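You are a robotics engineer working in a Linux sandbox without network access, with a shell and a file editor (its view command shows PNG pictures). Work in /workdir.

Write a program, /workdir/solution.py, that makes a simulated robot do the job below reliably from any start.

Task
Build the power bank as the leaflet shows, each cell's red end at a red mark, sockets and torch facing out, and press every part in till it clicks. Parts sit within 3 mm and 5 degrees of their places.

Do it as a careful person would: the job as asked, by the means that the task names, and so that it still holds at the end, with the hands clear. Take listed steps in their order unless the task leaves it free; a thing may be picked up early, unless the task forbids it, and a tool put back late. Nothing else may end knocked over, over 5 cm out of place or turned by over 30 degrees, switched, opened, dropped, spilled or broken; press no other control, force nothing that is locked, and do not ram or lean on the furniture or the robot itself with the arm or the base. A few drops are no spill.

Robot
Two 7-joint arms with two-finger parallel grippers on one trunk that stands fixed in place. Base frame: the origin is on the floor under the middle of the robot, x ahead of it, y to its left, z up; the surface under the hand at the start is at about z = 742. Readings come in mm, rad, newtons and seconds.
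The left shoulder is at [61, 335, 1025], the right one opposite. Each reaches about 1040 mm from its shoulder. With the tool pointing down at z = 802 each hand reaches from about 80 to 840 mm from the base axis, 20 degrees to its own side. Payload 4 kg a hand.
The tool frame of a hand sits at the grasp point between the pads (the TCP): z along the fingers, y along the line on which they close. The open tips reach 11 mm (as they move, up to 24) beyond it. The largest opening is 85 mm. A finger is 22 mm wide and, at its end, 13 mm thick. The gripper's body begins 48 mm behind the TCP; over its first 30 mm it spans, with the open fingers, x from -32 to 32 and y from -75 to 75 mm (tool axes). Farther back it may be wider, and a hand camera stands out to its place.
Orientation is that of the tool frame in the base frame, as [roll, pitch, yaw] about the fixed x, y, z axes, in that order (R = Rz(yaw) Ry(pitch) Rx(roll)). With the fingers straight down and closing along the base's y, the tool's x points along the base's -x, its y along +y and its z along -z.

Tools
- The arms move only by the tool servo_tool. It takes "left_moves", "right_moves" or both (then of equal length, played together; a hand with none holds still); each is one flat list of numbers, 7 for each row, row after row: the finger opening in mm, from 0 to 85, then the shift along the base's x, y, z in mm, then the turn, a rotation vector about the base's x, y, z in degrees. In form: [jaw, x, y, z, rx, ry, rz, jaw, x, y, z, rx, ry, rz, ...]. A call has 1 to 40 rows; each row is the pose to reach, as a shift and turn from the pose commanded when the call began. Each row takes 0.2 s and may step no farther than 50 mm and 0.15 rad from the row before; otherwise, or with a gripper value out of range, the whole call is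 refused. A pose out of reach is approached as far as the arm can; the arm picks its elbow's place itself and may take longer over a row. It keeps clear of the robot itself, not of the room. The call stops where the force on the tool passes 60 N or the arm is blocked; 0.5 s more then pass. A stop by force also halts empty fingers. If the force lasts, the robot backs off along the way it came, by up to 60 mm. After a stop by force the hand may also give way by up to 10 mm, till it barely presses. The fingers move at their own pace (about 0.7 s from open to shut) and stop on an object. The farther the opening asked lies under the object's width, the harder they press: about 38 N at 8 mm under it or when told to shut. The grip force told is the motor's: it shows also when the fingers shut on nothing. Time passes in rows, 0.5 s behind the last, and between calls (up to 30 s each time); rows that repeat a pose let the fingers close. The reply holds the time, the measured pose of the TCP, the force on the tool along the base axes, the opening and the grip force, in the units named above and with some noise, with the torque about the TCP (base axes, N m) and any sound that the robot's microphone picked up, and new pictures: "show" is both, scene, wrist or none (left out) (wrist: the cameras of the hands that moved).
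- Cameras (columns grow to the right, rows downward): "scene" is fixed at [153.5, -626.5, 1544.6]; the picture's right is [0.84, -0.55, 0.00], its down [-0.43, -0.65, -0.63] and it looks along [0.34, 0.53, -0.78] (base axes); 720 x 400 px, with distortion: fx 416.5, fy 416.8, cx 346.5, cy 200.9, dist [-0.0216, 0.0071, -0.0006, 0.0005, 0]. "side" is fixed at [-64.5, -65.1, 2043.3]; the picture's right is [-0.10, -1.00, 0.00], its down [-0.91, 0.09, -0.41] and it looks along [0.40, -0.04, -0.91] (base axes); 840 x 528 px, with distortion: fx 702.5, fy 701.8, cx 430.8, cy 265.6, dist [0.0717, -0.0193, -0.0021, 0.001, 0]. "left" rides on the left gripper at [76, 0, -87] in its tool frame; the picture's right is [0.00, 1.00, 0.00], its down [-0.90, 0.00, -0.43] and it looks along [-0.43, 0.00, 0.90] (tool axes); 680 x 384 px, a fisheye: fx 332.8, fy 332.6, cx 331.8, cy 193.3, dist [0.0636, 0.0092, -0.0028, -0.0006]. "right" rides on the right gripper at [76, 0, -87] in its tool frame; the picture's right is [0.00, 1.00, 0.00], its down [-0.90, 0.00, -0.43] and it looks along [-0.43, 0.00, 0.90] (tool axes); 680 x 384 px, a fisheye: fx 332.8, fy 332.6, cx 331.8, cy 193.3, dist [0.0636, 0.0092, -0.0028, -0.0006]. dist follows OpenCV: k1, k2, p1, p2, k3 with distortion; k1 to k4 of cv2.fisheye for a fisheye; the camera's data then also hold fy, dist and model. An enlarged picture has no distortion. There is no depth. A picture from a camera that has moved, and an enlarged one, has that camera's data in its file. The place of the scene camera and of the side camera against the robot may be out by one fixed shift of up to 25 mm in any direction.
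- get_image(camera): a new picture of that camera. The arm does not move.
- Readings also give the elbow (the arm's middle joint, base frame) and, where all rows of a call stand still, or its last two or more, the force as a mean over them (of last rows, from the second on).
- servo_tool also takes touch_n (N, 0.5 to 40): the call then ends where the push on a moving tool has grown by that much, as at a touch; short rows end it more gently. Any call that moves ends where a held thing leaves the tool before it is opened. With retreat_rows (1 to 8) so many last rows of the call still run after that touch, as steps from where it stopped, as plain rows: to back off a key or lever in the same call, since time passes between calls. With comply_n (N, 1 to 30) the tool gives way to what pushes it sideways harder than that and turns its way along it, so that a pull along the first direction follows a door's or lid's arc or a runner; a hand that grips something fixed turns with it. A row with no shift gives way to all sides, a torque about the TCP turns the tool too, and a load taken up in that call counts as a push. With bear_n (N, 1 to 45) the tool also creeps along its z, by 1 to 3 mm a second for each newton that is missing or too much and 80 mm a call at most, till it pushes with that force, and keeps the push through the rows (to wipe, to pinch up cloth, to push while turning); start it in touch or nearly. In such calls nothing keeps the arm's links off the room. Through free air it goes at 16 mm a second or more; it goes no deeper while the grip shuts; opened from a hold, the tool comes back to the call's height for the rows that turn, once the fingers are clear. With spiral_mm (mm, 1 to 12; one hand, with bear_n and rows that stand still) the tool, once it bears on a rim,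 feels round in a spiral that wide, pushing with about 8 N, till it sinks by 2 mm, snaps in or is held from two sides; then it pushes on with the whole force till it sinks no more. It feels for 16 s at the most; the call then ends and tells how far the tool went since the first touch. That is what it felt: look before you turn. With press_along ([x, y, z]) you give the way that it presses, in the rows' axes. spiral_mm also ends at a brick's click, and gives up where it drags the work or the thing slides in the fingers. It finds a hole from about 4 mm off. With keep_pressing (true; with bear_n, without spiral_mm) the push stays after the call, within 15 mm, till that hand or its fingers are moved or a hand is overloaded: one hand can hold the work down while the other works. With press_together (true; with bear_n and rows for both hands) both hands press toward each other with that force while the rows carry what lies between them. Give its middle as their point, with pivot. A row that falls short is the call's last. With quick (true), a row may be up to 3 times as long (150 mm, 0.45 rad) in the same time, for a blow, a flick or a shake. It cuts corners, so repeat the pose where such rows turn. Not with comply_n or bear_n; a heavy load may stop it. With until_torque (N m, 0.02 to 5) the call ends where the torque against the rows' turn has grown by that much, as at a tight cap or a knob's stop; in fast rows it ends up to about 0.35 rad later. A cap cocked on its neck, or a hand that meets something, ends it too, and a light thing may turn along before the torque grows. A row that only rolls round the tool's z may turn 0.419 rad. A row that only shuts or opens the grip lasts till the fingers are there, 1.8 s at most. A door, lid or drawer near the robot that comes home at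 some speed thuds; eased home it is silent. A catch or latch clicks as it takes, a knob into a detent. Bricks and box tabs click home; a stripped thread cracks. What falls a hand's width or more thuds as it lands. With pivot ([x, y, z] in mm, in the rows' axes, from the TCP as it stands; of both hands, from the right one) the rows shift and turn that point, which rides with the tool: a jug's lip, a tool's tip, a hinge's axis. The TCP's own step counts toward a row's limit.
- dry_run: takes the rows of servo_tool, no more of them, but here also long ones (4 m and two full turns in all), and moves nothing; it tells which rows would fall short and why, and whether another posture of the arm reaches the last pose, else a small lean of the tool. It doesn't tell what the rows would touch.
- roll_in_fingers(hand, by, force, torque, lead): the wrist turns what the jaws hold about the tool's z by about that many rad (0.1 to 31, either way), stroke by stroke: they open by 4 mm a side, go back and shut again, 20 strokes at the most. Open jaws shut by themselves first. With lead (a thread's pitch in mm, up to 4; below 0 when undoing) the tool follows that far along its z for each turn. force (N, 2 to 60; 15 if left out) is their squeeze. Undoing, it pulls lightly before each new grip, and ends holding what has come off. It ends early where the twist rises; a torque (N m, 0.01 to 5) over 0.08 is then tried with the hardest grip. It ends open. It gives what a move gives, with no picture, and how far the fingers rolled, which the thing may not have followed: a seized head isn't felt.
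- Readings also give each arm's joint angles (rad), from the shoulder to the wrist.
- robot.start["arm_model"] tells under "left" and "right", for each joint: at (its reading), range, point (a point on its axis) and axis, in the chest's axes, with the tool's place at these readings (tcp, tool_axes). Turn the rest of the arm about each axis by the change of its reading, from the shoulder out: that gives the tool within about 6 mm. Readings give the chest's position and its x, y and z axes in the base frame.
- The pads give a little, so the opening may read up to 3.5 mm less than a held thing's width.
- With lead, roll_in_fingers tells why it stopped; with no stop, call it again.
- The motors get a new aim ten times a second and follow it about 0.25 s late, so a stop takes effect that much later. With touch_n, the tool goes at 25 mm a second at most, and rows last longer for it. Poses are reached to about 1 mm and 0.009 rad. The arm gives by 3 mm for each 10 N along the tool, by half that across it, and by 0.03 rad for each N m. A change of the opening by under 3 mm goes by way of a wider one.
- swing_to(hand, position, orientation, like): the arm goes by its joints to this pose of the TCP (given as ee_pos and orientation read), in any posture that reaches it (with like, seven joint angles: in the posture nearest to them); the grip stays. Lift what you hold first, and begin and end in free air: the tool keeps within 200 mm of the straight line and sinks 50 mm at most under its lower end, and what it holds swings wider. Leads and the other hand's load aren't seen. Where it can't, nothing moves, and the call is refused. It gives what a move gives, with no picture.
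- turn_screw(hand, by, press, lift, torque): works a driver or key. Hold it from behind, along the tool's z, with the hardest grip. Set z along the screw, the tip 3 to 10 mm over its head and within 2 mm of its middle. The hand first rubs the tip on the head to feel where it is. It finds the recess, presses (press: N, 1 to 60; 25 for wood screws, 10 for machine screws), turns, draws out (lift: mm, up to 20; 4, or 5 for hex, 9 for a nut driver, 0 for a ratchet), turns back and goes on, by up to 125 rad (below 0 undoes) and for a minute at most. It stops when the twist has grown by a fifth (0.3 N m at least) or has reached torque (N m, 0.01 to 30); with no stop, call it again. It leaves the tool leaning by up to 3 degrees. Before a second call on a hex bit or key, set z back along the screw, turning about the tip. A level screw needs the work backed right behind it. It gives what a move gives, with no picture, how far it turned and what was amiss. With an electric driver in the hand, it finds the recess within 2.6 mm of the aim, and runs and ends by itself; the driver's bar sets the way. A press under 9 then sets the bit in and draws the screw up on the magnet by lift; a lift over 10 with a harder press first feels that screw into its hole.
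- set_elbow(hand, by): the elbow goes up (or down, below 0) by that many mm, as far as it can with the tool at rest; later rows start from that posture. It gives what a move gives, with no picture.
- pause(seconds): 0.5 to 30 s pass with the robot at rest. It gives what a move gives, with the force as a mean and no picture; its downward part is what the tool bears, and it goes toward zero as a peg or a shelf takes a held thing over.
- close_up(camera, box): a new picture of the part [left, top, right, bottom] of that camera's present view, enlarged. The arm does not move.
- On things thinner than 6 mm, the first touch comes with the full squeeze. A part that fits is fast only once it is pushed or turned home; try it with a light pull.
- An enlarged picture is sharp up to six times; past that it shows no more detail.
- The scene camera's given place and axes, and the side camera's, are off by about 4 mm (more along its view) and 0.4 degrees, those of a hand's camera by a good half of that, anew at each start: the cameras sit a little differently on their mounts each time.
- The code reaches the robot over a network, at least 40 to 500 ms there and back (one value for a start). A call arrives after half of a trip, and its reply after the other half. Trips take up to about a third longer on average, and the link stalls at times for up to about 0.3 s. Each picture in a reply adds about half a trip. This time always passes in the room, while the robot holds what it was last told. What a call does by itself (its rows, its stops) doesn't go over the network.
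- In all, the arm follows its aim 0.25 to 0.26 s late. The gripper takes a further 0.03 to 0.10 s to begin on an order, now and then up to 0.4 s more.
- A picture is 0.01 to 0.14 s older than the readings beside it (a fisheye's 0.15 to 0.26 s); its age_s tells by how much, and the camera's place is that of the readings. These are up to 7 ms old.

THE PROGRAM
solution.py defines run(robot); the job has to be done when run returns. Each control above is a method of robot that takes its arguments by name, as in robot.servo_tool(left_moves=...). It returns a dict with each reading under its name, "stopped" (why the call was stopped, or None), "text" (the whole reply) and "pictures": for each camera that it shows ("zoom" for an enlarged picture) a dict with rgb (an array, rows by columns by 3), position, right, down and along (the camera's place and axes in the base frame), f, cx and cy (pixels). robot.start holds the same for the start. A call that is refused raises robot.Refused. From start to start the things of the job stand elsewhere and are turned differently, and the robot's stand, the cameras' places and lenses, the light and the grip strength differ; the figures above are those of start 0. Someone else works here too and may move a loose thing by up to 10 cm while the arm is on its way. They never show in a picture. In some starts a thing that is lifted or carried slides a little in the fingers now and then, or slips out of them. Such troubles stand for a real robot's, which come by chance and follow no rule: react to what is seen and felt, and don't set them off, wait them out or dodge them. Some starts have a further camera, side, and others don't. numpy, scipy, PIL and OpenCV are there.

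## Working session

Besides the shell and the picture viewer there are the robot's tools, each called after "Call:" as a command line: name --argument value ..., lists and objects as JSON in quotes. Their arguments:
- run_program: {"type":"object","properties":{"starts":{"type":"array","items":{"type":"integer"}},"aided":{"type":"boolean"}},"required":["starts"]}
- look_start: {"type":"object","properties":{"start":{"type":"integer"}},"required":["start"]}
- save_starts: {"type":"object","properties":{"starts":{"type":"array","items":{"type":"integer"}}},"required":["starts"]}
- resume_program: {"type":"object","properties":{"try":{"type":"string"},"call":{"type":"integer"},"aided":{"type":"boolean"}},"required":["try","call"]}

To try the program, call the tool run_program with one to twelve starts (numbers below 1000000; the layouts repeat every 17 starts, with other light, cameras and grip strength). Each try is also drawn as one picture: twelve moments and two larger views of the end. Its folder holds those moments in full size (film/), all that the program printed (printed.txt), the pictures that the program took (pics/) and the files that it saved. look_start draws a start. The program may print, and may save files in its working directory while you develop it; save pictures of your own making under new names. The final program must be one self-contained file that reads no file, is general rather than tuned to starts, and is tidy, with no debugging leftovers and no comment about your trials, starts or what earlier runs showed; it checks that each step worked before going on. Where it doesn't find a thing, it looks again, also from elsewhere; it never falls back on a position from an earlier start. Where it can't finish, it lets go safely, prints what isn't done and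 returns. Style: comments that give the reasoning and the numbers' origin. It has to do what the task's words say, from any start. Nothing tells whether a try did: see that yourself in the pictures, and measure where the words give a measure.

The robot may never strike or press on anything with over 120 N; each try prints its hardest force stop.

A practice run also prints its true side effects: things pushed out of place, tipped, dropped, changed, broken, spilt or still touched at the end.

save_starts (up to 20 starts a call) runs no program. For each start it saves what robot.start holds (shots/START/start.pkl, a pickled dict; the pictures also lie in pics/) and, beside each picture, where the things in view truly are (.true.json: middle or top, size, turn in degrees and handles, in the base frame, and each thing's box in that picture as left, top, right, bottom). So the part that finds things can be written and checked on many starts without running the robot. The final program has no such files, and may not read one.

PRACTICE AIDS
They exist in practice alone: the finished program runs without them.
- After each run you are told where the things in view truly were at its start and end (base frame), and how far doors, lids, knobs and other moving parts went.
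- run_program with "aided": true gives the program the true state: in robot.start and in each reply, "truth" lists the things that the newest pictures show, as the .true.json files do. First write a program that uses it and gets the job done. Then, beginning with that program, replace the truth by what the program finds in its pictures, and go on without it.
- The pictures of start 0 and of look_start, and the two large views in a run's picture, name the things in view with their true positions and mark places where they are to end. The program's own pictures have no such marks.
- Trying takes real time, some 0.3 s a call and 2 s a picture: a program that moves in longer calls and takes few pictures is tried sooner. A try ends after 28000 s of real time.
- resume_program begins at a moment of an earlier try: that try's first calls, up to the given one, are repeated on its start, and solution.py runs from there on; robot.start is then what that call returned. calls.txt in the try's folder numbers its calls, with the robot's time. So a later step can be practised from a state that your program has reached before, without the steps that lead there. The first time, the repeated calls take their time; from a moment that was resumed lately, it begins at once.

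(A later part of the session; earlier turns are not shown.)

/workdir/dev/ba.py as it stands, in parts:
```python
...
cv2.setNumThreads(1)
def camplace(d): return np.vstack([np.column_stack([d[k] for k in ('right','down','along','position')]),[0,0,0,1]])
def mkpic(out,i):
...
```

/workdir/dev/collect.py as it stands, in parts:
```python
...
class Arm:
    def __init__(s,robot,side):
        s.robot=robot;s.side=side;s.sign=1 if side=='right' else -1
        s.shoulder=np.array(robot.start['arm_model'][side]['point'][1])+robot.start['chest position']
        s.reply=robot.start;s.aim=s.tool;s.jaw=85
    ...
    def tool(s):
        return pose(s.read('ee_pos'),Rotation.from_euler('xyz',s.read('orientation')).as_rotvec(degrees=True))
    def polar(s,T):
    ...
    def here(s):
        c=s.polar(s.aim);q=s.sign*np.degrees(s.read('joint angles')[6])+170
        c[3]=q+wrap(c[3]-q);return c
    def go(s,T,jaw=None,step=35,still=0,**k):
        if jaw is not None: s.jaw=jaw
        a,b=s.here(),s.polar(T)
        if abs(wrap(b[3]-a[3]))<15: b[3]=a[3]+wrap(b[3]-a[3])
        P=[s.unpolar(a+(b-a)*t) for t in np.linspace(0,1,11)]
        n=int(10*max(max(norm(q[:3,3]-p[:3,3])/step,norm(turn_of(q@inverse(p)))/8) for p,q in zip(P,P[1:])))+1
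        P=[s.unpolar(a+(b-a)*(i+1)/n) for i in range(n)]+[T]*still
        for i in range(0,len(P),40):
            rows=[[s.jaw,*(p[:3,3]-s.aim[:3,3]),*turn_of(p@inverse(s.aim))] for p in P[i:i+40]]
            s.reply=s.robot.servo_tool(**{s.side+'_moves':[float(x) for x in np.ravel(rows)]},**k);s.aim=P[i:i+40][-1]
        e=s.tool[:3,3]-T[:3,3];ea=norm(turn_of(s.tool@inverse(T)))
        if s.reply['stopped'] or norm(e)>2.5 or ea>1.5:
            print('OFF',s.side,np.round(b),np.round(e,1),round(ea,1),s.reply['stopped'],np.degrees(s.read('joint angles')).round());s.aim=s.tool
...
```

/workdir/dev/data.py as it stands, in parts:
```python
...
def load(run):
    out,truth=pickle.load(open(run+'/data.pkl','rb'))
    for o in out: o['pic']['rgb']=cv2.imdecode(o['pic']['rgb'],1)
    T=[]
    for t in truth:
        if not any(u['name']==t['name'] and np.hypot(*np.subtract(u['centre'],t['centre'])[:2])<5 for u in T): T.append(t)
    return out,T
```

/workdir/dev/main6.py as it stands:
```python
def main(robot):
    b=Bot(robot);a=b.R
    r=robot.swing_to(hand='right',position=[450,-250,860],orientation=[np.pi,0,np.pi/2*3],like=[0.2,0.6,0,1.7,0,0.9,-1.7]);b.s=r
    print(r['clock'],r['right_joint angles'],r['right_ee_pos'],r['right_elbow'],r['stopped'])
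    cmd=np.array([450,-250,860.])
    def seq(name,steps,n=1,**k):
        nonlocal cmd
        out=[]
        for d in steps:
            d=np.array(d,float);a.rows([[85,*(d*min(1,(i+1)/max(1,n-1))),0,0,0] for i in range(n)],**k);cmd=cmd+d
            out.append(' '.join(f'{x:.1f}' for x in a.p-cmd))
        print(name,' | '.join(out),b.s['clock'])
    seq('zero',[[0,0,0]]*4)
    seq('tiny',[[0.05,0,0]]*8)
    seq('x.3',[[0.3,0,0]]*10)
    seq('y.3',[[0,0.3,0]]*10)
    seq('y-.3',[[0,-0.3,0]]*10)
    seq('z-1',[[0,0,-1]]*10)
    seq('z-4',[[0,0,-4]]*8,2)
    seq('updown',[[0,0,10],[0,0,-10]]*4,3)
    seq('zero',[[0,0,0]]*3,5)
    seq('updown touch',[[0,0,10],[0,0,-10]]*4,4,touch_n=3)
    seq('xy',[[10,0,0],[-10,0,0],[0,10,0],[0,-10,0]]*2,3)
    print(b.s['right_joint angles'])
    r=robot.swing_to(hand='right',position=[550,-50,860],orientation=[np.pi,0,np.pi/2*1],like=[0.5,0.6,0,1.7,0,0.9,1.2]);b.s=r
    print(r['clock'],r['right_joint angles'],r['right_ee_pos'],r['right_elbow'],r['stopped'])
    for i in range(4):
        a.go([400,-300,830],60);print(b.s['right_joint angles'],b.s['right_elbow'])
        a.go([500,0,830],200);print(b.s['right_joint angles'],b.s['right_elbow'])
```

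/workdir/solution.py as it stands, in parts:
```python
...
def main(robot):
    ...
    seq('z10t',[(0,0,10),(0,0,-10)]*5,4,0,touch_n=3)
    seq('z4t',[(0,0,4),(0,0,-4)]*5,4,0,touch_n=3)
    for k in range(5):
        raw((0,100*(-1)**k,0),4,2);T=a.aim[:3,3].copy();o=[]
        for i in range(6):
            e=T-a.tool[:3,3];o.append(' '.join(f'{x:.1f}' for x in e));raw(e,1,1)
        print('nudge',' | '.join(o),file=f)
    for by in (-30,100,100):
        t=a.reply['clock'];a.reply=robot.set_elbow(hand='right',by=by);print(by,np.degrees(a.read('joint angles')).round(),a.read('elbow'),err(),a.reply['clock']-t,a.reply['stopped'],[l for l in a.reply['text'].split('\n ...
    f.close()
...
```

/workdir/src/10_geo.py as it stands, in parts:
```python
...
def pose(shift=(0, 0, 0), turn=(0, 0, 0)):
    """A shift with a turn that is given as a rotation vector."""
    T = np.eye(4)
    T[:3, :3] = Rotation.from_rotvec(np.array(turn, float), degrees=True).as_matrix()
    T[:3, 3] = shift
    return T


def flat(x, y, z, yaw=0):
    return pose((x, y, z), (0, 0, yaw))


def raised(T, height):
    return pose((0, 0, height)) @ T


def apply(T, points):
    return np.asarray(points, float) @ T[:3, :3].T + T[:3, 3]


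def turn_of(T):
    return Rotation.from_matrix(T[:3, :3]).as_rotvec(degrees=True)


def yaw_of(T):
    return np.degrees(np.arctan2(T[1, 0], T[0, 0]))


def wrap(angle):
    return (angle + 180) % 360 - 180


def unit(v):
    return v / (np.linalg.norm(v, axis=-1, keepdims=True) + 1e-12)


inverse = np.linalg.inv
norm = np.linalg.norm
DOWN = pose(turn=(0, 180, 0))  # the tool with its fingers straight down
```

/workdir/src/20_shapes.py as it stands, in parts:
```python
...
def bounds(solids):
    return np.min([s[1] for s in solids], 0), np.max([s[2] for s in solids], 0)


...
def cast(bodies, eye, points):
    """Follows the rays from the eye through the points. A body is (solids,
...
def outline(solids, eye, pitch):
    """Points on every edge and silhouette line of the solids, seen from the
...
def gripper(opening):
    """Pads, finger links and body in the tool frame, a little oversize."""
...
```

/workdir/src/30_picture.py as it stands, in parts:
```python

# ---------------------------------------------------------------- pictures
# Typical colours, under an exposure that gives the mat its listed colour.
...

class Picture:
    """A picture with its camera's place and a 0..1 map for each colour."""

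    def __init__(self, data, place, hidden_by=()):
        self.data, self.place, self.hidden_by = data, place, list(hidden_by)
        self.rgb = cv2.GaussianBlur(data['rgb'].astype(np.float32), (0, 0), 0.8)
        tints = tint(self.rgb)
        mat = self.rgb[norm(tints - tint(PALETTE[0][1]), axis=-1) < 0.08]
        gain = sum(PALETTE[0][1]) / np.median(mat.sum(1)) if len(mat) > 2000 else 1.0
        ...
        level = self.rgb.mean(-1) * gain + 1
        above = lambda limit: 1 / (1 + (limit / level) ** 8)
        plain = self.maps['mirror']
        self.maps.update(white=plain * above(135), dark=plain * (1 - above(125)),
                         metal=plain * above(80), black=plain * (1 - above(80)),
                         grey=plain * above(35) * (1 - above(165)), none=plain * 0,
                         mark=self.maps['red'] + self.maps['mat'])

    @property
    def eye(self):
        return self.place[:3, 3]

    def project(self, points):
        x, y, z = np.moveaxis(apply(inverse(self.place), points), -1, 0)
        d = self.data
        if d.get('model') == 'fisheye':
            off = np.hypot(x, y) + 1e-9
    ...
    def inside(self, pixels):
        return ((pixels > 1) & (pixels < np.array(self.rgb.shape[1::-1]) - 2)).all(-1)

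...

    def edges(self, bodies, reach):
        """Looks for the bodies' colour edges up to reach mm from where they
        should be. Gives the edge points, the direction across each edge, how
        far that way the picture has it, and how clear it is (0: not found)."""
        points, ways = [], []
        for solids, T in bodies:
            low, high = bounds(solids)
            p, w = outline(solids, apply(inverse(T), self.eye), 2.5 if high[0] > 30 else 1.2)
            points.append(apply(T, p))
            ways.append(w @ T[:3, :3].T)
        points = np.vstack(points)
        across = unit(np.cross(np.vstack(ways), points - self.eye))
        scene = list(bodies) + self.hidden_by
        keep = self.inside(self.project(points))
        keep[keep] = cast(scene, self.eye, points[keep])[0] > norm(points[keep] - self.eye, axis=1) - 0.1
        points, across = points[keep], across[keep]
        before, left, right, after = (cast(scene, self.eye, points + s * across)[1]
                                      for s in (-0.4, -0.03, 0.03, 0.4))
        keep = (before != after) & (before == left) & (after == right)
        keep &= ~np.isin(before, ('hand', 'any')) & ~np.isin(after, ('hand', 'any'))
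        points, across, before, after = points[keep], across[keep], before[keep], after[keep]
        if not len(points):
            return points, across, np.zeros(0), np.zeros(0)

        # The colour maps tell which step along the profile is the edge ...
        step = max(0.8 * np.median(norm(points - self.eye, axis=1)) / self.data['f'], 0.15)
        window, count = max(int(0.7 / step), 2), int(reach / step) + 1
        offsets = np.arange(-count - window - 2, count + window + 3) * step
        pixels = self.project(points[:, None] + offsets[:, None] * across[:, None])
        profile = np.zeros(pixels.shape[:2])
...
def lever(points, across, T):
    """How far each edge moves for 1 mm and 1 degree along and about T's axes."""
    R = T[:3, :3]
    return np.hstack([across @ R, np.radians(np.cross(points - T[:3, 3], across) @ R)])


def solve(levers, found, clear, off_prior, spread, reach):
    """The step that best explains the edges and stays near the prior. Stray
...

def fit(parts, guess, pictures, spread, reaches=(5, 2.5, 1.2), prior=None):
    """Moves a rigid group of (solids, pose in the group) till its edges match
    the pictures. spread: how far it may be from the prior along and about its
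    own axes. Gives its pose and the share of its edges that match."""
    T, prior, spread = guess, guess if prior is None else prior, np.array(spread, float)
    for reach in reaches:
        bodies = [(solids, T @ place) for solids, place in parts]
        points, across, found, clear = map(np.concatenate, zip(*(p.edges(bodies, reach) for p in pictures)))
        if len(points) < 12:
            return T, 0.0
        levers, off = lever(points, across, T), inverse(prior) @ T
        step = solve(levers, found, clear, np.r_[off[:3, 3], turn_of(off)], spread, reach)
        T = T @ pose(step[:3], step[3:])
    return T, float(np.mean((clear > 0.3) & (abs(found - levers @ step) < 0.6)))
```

```bash
cd /workdir && mkdir -p dev/old && cp -r src dev/old/src_v0 && python3 - <<'E'
s=open('/workdir/src/30_picture.py').read()
a=s.index("    def edges(self, bodies, reach):");b=s.index("        keep = self.inside(self.project(points))")
s=s[:a]+'''    def visible(self, solids, T, around=()):
        """Points on those colour edges of a shape that this camera can see,
        the direction across each edge and the colours on its two sides."""
        points, ways = outline(solids, apply(inverse(T), self.eye), 2.5 if bounds(solids)[1][0] > 40 else 1.2)
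        points = apply(T, points)
        across = unit(np.cross(ways @ T[:3, :3].T, points - self.eye))
        scene = [(solids, T), *around, *(body for body in self.hidden_by if body[0] is not solids)]
'''+s[b:]
s=s.replace('''        points, across, before, after = points[keep], across[keep], before[keep], after[keep]
''','''        return points[keep], across[keep], before[keep], after[keep]

    def edges(self, solids, T, reach, around=()):
        """Looks for a shape's colour edges up to reach mm from where they
        should be. Gives the edge points, the direction across each edge, how
        far that way the picture has it, and how clear it is (0: not found)."""
        points, across, before, after = self.visible(solids, T, around)
''')
a=s.index("def fit(parts")
s=s[:a]+'''def fit(solids, guess, pictures, spread, reaches=(5, 2.5, 1.2), around=()):
    """Moves a shape till its edges match the pictures. spread: how far it may
    be from the guess along and about its own axes; around: bodies that may
    hide it. Gives its pose and the share of its edges that match."""
    T, spread = guess, np.array(spread, float)
    for reach in reaches:
        seen = [picture.edges(solids, T, reach, around) for picture in pictures]
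        points, across, found, clear = map(np.concatenate, zip(*seen))
        if len(points) < 12:
            return T, 0.0
        levers, off = lever(points, across, T), inverse(guess) @ T
        step = solve(levers, found, clear, np.r_[off[:3, 3], turn_of(off)], spread, reach)
        T = T @ pose(step[:3], step[3:])
    return T, float(np.mean((clear > 0.3) & (abs(found - levers @ step) < 0.6)))
'''
open('/workdir/src/30_picture.py','w').write(s)
E
cat > src/40_search.py <<'E'


# ---------------------------------------------------------------- search
GRID = 2.0  # mm; about two pixels of a hand camera at survey height


def top_view(solids, pitch, rim=0):
    """A grid of points on a shape as seen from above, and their colours."""
    low, high = bounds(solids)
    x, y = np.meshgrid(*(np.arange(low[i] - rim + 0.1, high[i] + rim, pitch) for i in (0, 1)))
    far = 1e5
    depth, colours = cast([(solids, np.eye(4))], np.array([0, 0, far]), np.c_[x.flat, y.flat, np.zeros(x.size)])
    z = np.where(np.isfinite(depth), far - depth, high[2] / 2)
    return np.dstack([x, y, z.reshape(x.shape)]), colours.reshape(x.shape)


def template(solids):
    """(colour, weight, sample points) for each colour that a shape shows from
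    above, and points just outside each of its four sides."""
    high = bounds(solids)[1]
    pitch = 1 if high[0] > 30 else 0.5
    points, colours = top_view(solids, pitch, rim=8)
    groups = []
    for colour in np.unique(colours):
        inward = pitch * cv2.distanceTransform((colours == colour).astype(np.uint8), cv2.DIST_L2, 3)
        chosen = points[(inward > 4) & (inward < 7) if colour == 'none' else inward > 1.4]
        chosen = np.random.default_rng(0).permutation(chosen)
        if colour == 'none':
            sides = [chosen[sign * chosen[:, i] > high[i]][:12] for i in (0, 1) for sign in (-1, 1)]
        elif colour != 'any' and len(chosen) * pitch ** 2 > 30:  # smaller patches blur away
            groups.append((str(colour), len(chosen) ** 0.5, chosen[:40]))
    # The main colour comes first: the largest one that the bare table does not share.
    groups.sort(key=lambda group: (group[0] in ('white', 'metal'), -group[1]))
    total = sum(weight for _, weight, _ in groups)
    return [(colour, weight / total, points) for colour, weight, points in groups], sides


def seen_from_above(picture, colour, x, y, z):
    """A colour map laid on a level grid, and where on it the view is free."""
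    pixels = picture.project(np.dstack([x, y, np.full_like(x, z)]))
    shown = picture.read(picture.clear, pixels) * picture.inside(pixels)
    return picture.read(colour, pixels) * shown, shown


def candidates(solids, picture, level, area):
    """Where in the area (x0, y0, x1, y1) the picture looks like that shape
    lying on a surface at that level. Gives (score 0..1, pose), the best first."""
    groups, sides = template(solids)
    size = bounds(solids)[1][:2]
    rim = int((norm(size) + 12) / GRID)
    x, y = np.meshgrid(*(np.arange(area[i] - rim * GRID, area[i + 2] + rim * GRID, GRID) for i in (0, 1)))
    layers = []
    for colour, _, points in groups:
        layer, shown = seen_from_above(picture, colour, x, y, level + points[:, 2].mean())
        layers.append(layer + 0.2 * (1 - shown))

    # Whatever its turn, a shape needs its colours within its reach: a cheap first sieve.
    keep = np.zeros(x.shape, bool)
    keep[rim:-rim, rim:-rim] = True
    for (_, _, points), layer in zip(groups[:2], layers):
        span = 2 * int(np.percentile(norm(points[:, :2], axis=1), 25) / GRID) + 1
        keep &= cv2.dilate(cv2.blur(layer, (2, 2)), np.ones((span, span))) > 0.3
    spots = np.flatnonzero(keep)

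    def mean(layer, points, yaw):
        steps = np.rint(apply(flat(0, 0, 0, yaw), points)[:, :2] / GRID).astype(int)
        return layer.ravel()[spots[:, None] + steps @ (1, x.shape[1])].mean(1)

    best, best_yaw = np.zeros(len(spots)), np.zeros(len(spots))
    for yaw in range(0, 360, 4 if size[0] > 50 else 10):
        # A part ends where its shape does: its main colour goes on at no side.
        score = 1 - 0.6 * np.max([mean(layers[0], side, yaw) for side in sides], 0)
        for (_, weight, points), layer in zip(groups, layers):
            score *= (0.02 + mean(layer, points, yaw)) ** weight
        best_yaw[score > best] = yaw
        best = np.maximum(best, score)

    found, places = [], np.c_[x.ravel()[spots], y.ravel()[spots], 0 * best]
    while len(found) < 12 and len(best) and best.max() > 0.5:
        i = best.argmax()
        found.append((float(best[i]), flat(*places[i, :2], level, best_yaw[i])))
        best[(abs(apply(inverse(found[-1][1]), places)[:, :2]) < 1.5 * size).all(1)] = 0
    return found
E
cat > src/50_arm.py <<'E'


# ---------------------------------------------------------------- arms
UPPER_ARM, FOREARM, HAND = 421, 314, 310  # link lengths, as in robot.start['arm_model']


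class Trouble(Exception):
    """A step went wrong; it is taken up again from a fresh look."""


def backed(T, distance):
    """The tool pose drawn back along the fingers."""
    return T @ pose((0, 0, -distance))


class Arm:
    """One arm with its gripper and its hand camera."""

    def __init__(self, robot, side):
        self.robot, self.side, self.reply = robot, side, robot.start
        self.sign = 1 if side == 'right' else -1
        self.shoulder = np.add(robot.start['arm_model'][side]['point'][1], robot.start['chest position'])
        self.aim = self.tool  # the commanded pose, from which rows count
        self.jaw = 85
        self.load = None  # what the fingers hold: (kind, its pose in the tool frame)
        self.clicks = 0  # snaps heard, less the pops of parts that came loose again
        self.lens = robot.start['pictures'][side]
        axes = Rotation.from_matrix(np.transpose([self.lens[key] for key in ('right', 'down', 'along')]))
        self.mount = inverse(self.tool) @ pose(self.lens['position'], axes.as_rotvec(degrees=True))

    def read(self, name):
        return np.array(self.reply[f'{self.side}_{name}'])

    @property
    def tool(self):
        return pose(self.read('ee_pos'), Rotation.from_euler('xyz', self.read('orientation')).as_rotvec(degrees=True))

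    @property
    def joints(self):
        return np.degrees(self.read('joint angles'))

    def call(self, control, **arguments):
        self.reply = getattr(self.robot, control)(**arguments)
        heard = str(self.reply.get('heard'))
        self.clicks += heard.count('snap') - heard.count('pop')

    # The wrist's roll counts from the line from shoulder to wrist. Its joint
    # is in the middle at 180 degrees and ends near 5 and 355.

    def wrist(self, T):
        return apply(T, (0, 0, -HAND)) - self.shoulder

    def bearing(self, T):
        return np.degrees(np.arctan2(*self.wrist(T)[1::-1]))

    def unfold(self, T):
        """A tool pose as x, y, z, lean about x and y, and roll."""
        axis = np.cross((0, 0, -1), T[:3, 2])
        lean = unit(axis) * np.degrees(np.arcsin(norm(axis)))
        return np.r_[T[:3, 3], lean[:2], (yaw_of(pose(turn=-lean) @ T @ DOWN) - self.bearing(T)) % 360]

    def fold(self, numbers):
        T = pose(numbers[:3], (*numbers[3:5], 0)) @ DOWN
        return T @ pose(turn=(0, 0, -self.bearing(T) - numbers[5]))

    def cramped(self, T):
        """By about how many mm the wrist is too near the shoulder: the elbow's
        range ends at 243 mm, and an upright upper arm is a singular posture."""
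        wrist = self.wrist(T)
        span = norm(wrist)
        opposite = np.clip((UPPER_ARM ** 2 + span ** 2 - FOREARM ** 2) / (2 * UPPER_ARM * span), -1, 1)
        slope = np.degrees(np.arcsin(wrist[2] / span) + np.arccos(opposite))
        return max(0, 256 - span, 4 * (slope - 80))

    def strain(self, T):
        """0 for a pose that the arm takes with ease; it grows toward the limits."""
        stretched = max(0, norm(self.wrist(T)) - (UPPER_ARM + FOREARM - 20))
        rolled = max(0, abs(self.unfold(T)[5] - 180) - 145)
        across = max(0, self.sign * T[1, 3] - 240)  # the other arm waits there
        return self.cramped(T) + stretched + rolled ** 2 / 40 + across

    def eased(self, T, centre):
        """The pose leaned about a point, just enough for the wrist to be comfortable."""
        outward = np.cross((0, 0, 1), unit(self.wrist(T) * (1, 1, 0)))
        poses = [pose(centre, outward * lean) @ pose(-np.asarray(centre)) @ T for lean in range(-18, 19, 3)]
        return min(poses, key=lambda P: self.strain(P) + 0.1 * norm(turn_of(P @ inverse(T))))

    def play(self, poses, **options):
        """Runs through the poses, one to a row. False if the robot stopped on the way."""
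        for first in range(0, len(poses), 40):
            chunk = poses[first:first + 40]
            rows = [[self.jaw, *(T - self.aim)[:3, 3], *turn_of(T @ inverse(self.aim))] for T in chunk]
            self.call('servo_tool', **{f'{self.side}_moves': np.ravel(rows).tolist()}, **options)
            self.aim = self.tool if self.reply['stopped'] else chunk[-1]
            if self.load and self.read('opening') < self.width - 4:
                self.load = None
                raise Trouble('the part slipped out of the fingers')
            if self.reply['stopped']:
                return False
        return True

    def go(self, *goals, intrusion=lambda T: 0):
        """Moves through free air from goal to goal and comes to rest. Between
        them it gives way to its own shoulder and to what stands at the back."""
        here = self.unfold(self.aim)
        joint = self.sign * self.joints[6] + 180
        here[5] = joint + wrap(here[5] - joint)
        poses = []
        for goal in goals:
            there = self.unfold(goal)
            if abs(wrap(there[5] - here[5])) < 12:  # not a full turn for a small correction
                there[5] = here[5] + wrap(there[5] - here[5])
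            allowed = [max(f(self.fold(here)), f(goal)) for f in (self.cramped, intrusion)]

            def between(t):
                numbers = here + (there - here) * (1 - np.cos(np.pi * t)) / 2
                numbers[0] -= max(0, intrusion(self.fold(numbers)) - allowed[1])
                for _ in range(3):
                    T = self.fold(numbers)
                    numbers[:3] += unit(self.wrist(T) * (1, 1, 0)) * max(0, self.cramped(T) - allowed[0])
                return self.fold(numbers)

            # At most 40 mm and 8 degrees a row; the robot allows 50 and 8.6.
            count = 2
            while True:
                line = [between(i / count) for i in range(count + 1)]
                over = max(max(norm((b - a)[:3, 3]) / 40, norm(turn_of(b @ inverse(a))) / 8)
                           for a, b in zip(line, line[1:]))
                if over <= 1:
                    break
                count = int(count * over) + 1
            poses, here = poses + line[1:], there
        if not self.play(poses + poses[-1:] * 2):
            raise Trouble(f'the {self.side} arm was stopped on its way')
        if norm((self.tool - self.aim)[:3, 3]) > 10 or norm(turn_of(self.tool @ inverse(self.aim))) > 3:
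            raise Trouble(f'the {self.side} arm did not reach its goal')

    def feel(self, goal, force, pace):
        """Creeps to the goal by pace mm a row. True if the push grew by that force first."""
        shift, turn = (goal - self.aim)[:3, 3], turn_of(goal @ inverse(self.aim))
        count = int(max(norm(shift) / pace, norm(turn))) + 1
        start = pose(turn=turn_of(self.aim))
        return not self.play([pose(self.aim[:3, 3] + shift * t, turn * t) @ start
                              for t in np.arange(1, count + 1) / count], touch_n=force)

    def settle(self, goal, within):
        """Every move ends about half a millimetre off, each time anew. So the
        move is repeated till the hand happens to be near enough."""
        for _ in range(12):
            miss = (self.tool - goal)[:3, 3]
            if norm(miss * (1, 1, 0.5)) < within:
                return
            self.aim = pose(0.3 * (self.tool - self.aim)[:3, 3]) @ self.aim
            self.play([raised(goal, 0.6), goal, goal])

    def grip(self, jaw):
        self.jaw = jaw
        self.play([self.aim] * 2)

    def tidy(self):
        """Brings the elbow back to the top, where the roll has its full range."""
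        for _ in range(3):
            if abs(self.joints[2]) > 25:
                self.call('set_elbow', hand=self.side, by=100)

    def park(self):
        """Waits high at its own side of the table."""
        goal = flat(440, -470 * self.sign, 980, 90 * self.sign) @ DOWN
        if norm((self.aim - goal)[:3, 3]) > 20:
            self.go(raised(self.aim, max(0, 880 - self.aim[2, 3])), goal)

    def wake(self):
        """Takes the elbow-up posture from which all later moves are planned."""
        if min(self.joints[[1, 5]]) < 0:
            goal = flat(520, -335 * self.sign, 1000, 90 * self.sign) @ DOWN
            like = np.radians([0, 25, 0, 85, 0, 70, -90])
            self.call('swing_to', hand=self.side, position=goal[:3, 3].tolist(), like=like.tolist(),
                      orientation=Rotation.from_matrix(goal[:3, :3]).as_euler('xyz').tolist())
            self.aim = self.tool
        self.park()
        self.tidy()

    def camera(self, data, tool):
        """A picture taken at that tool pose. Its place comes from the tool's
        reading and the mount, which is steadier than the place that it tells."""
        bodies = [(gripper(self.read('opening')), tool)]
        if self.load:
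            bodies.append((SHAPES[self.load[0]], tool @ self.load[1]))
        return Picture(data, tool @ self.mount, bodies)

    def look(self, points=None, margin=8):
        """The whole view, or a close-up of the points with a margin in mm."""
        for _ in range(3):
            tool = self.tool
            if points is None:
                data = self.robot.get_image(camera=self.side)['pictures'][self.side]
            else:
                wide = self.camera(self.lens, tool)
                pixels, size = wide.project(points), np.array(self.lens['rgb'].shape[1::-1])
                low, high = np.clip(pixels.min(0), 0, size), np.clip(pixels.max(0), 0, size)
                half = np.maximum((high - low) / 2 + margin * self.lens['f'] / norm(points.mean(0) - wide.eye), 50)
                box = np.r_[np.maximum((low + high) / 2 - half, 0), np.minimum((low + high) / 2 + half, size)]
                data = self.robot.close_up(camera=self.side, box=box.astype(int).tolist())['pictures']['zoom']
            self.call('pause', seconds=0.5)
            if norm((self.tool - tool)[:3, 3]) < 0.25:  # else the arm was still creeping
                break
        return self.camera(data, tool)

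    def calibrate(self, solids, T, views):
        """Fits the camera's mount to (tool pose, picture) views of one shape
        that lies level. Gives the shape's pose and the worst view's match."""
        first = self.mount
        spread = np.array([10, 10, 10, 1, 1, 1, 30, 30, 0.02, 0.05, 0.05, 10])
        for reach in (7, 3, 1.5, 1.2):
            rows = []
            for tool, picture in views:
                picture.place = tool @ self.mount
                points, across, found, clear = picture.edges(solids, T, reach)
                rows.append((np.hstack([-lever(points, across, picture.place), lever(points, across, T)]), found, clear))
            off = inverse(first) @ self.mount
            step = solve(*map(np.concatenate, zip(*rows)), np.r_[off[:3, 3], turn_of(off), np.zeros(6)], spread, reach)
            self.mount, T = self.mount @ pose(step[:3], step[3:6]), T @ pose(step[6:9], step[9:])
        return T, min(np.mean((clear > 0.3) & (abs(found - levers @ step) < 0.6)) for levers, found, clear in rows)
E
python3 - <<'E'
s=open('/workdir/src/30_picture.py').read()
print(s[s.index('class Picture'):s.index('    @property')])
E
```

```text
class Picture:
    """A picture with its camera's place and a 0..1 map for each colour."""

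    def __init__(self, data, place, hidden_by=()):
        self.data, self.place, self.hidden_by = data, place, list(hidden_by)
        self.rgb = cv2.GaussianBlur(data['rgb'].astype(np.float32), (0, 0), 0.8)
        tints = tint(self.rgb)
        mat = self.rgb[norm(tints - tint(PALETTE[0][1]), axis=-1) < 0.08]
        gain = sum(PALETTE[0][1]) / np.median(mat.sum(1)) if len(mat) > 2000 else 1.0
        self.maps, total = {}, 1e-12
        for name, colour in PALETTE:
            near = (1 + ((tints - tint(colour)) ** 2).sum(-1) / 0.06 ** 2) ** -4
            self.maps[name] = self.maps.get(name, 0) + near
            total = total + near
        for name in self.maps:
            self.maps[name] /= total
        # Colourless surfaces differ by brightness alone. Shadows blur the
        # limits, so the ranges overlap.
        level = self.rgb.mean(-1) * gain + 1
        above = lambda limit: 1 / (1 + (limit / level) ** 8)
        plain = self.maps['mirror']
        self.maps.update(white=plain * above(135), dark=plain * (1 - above(125)),
                         metal=plain * above(80), black=plain * (1 - above(80)),
                         grey=plain * above(35) * (1 - above(165)), none=plain * 0,
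                         mark=self.maps['red'] + self.maps['mat'])
```

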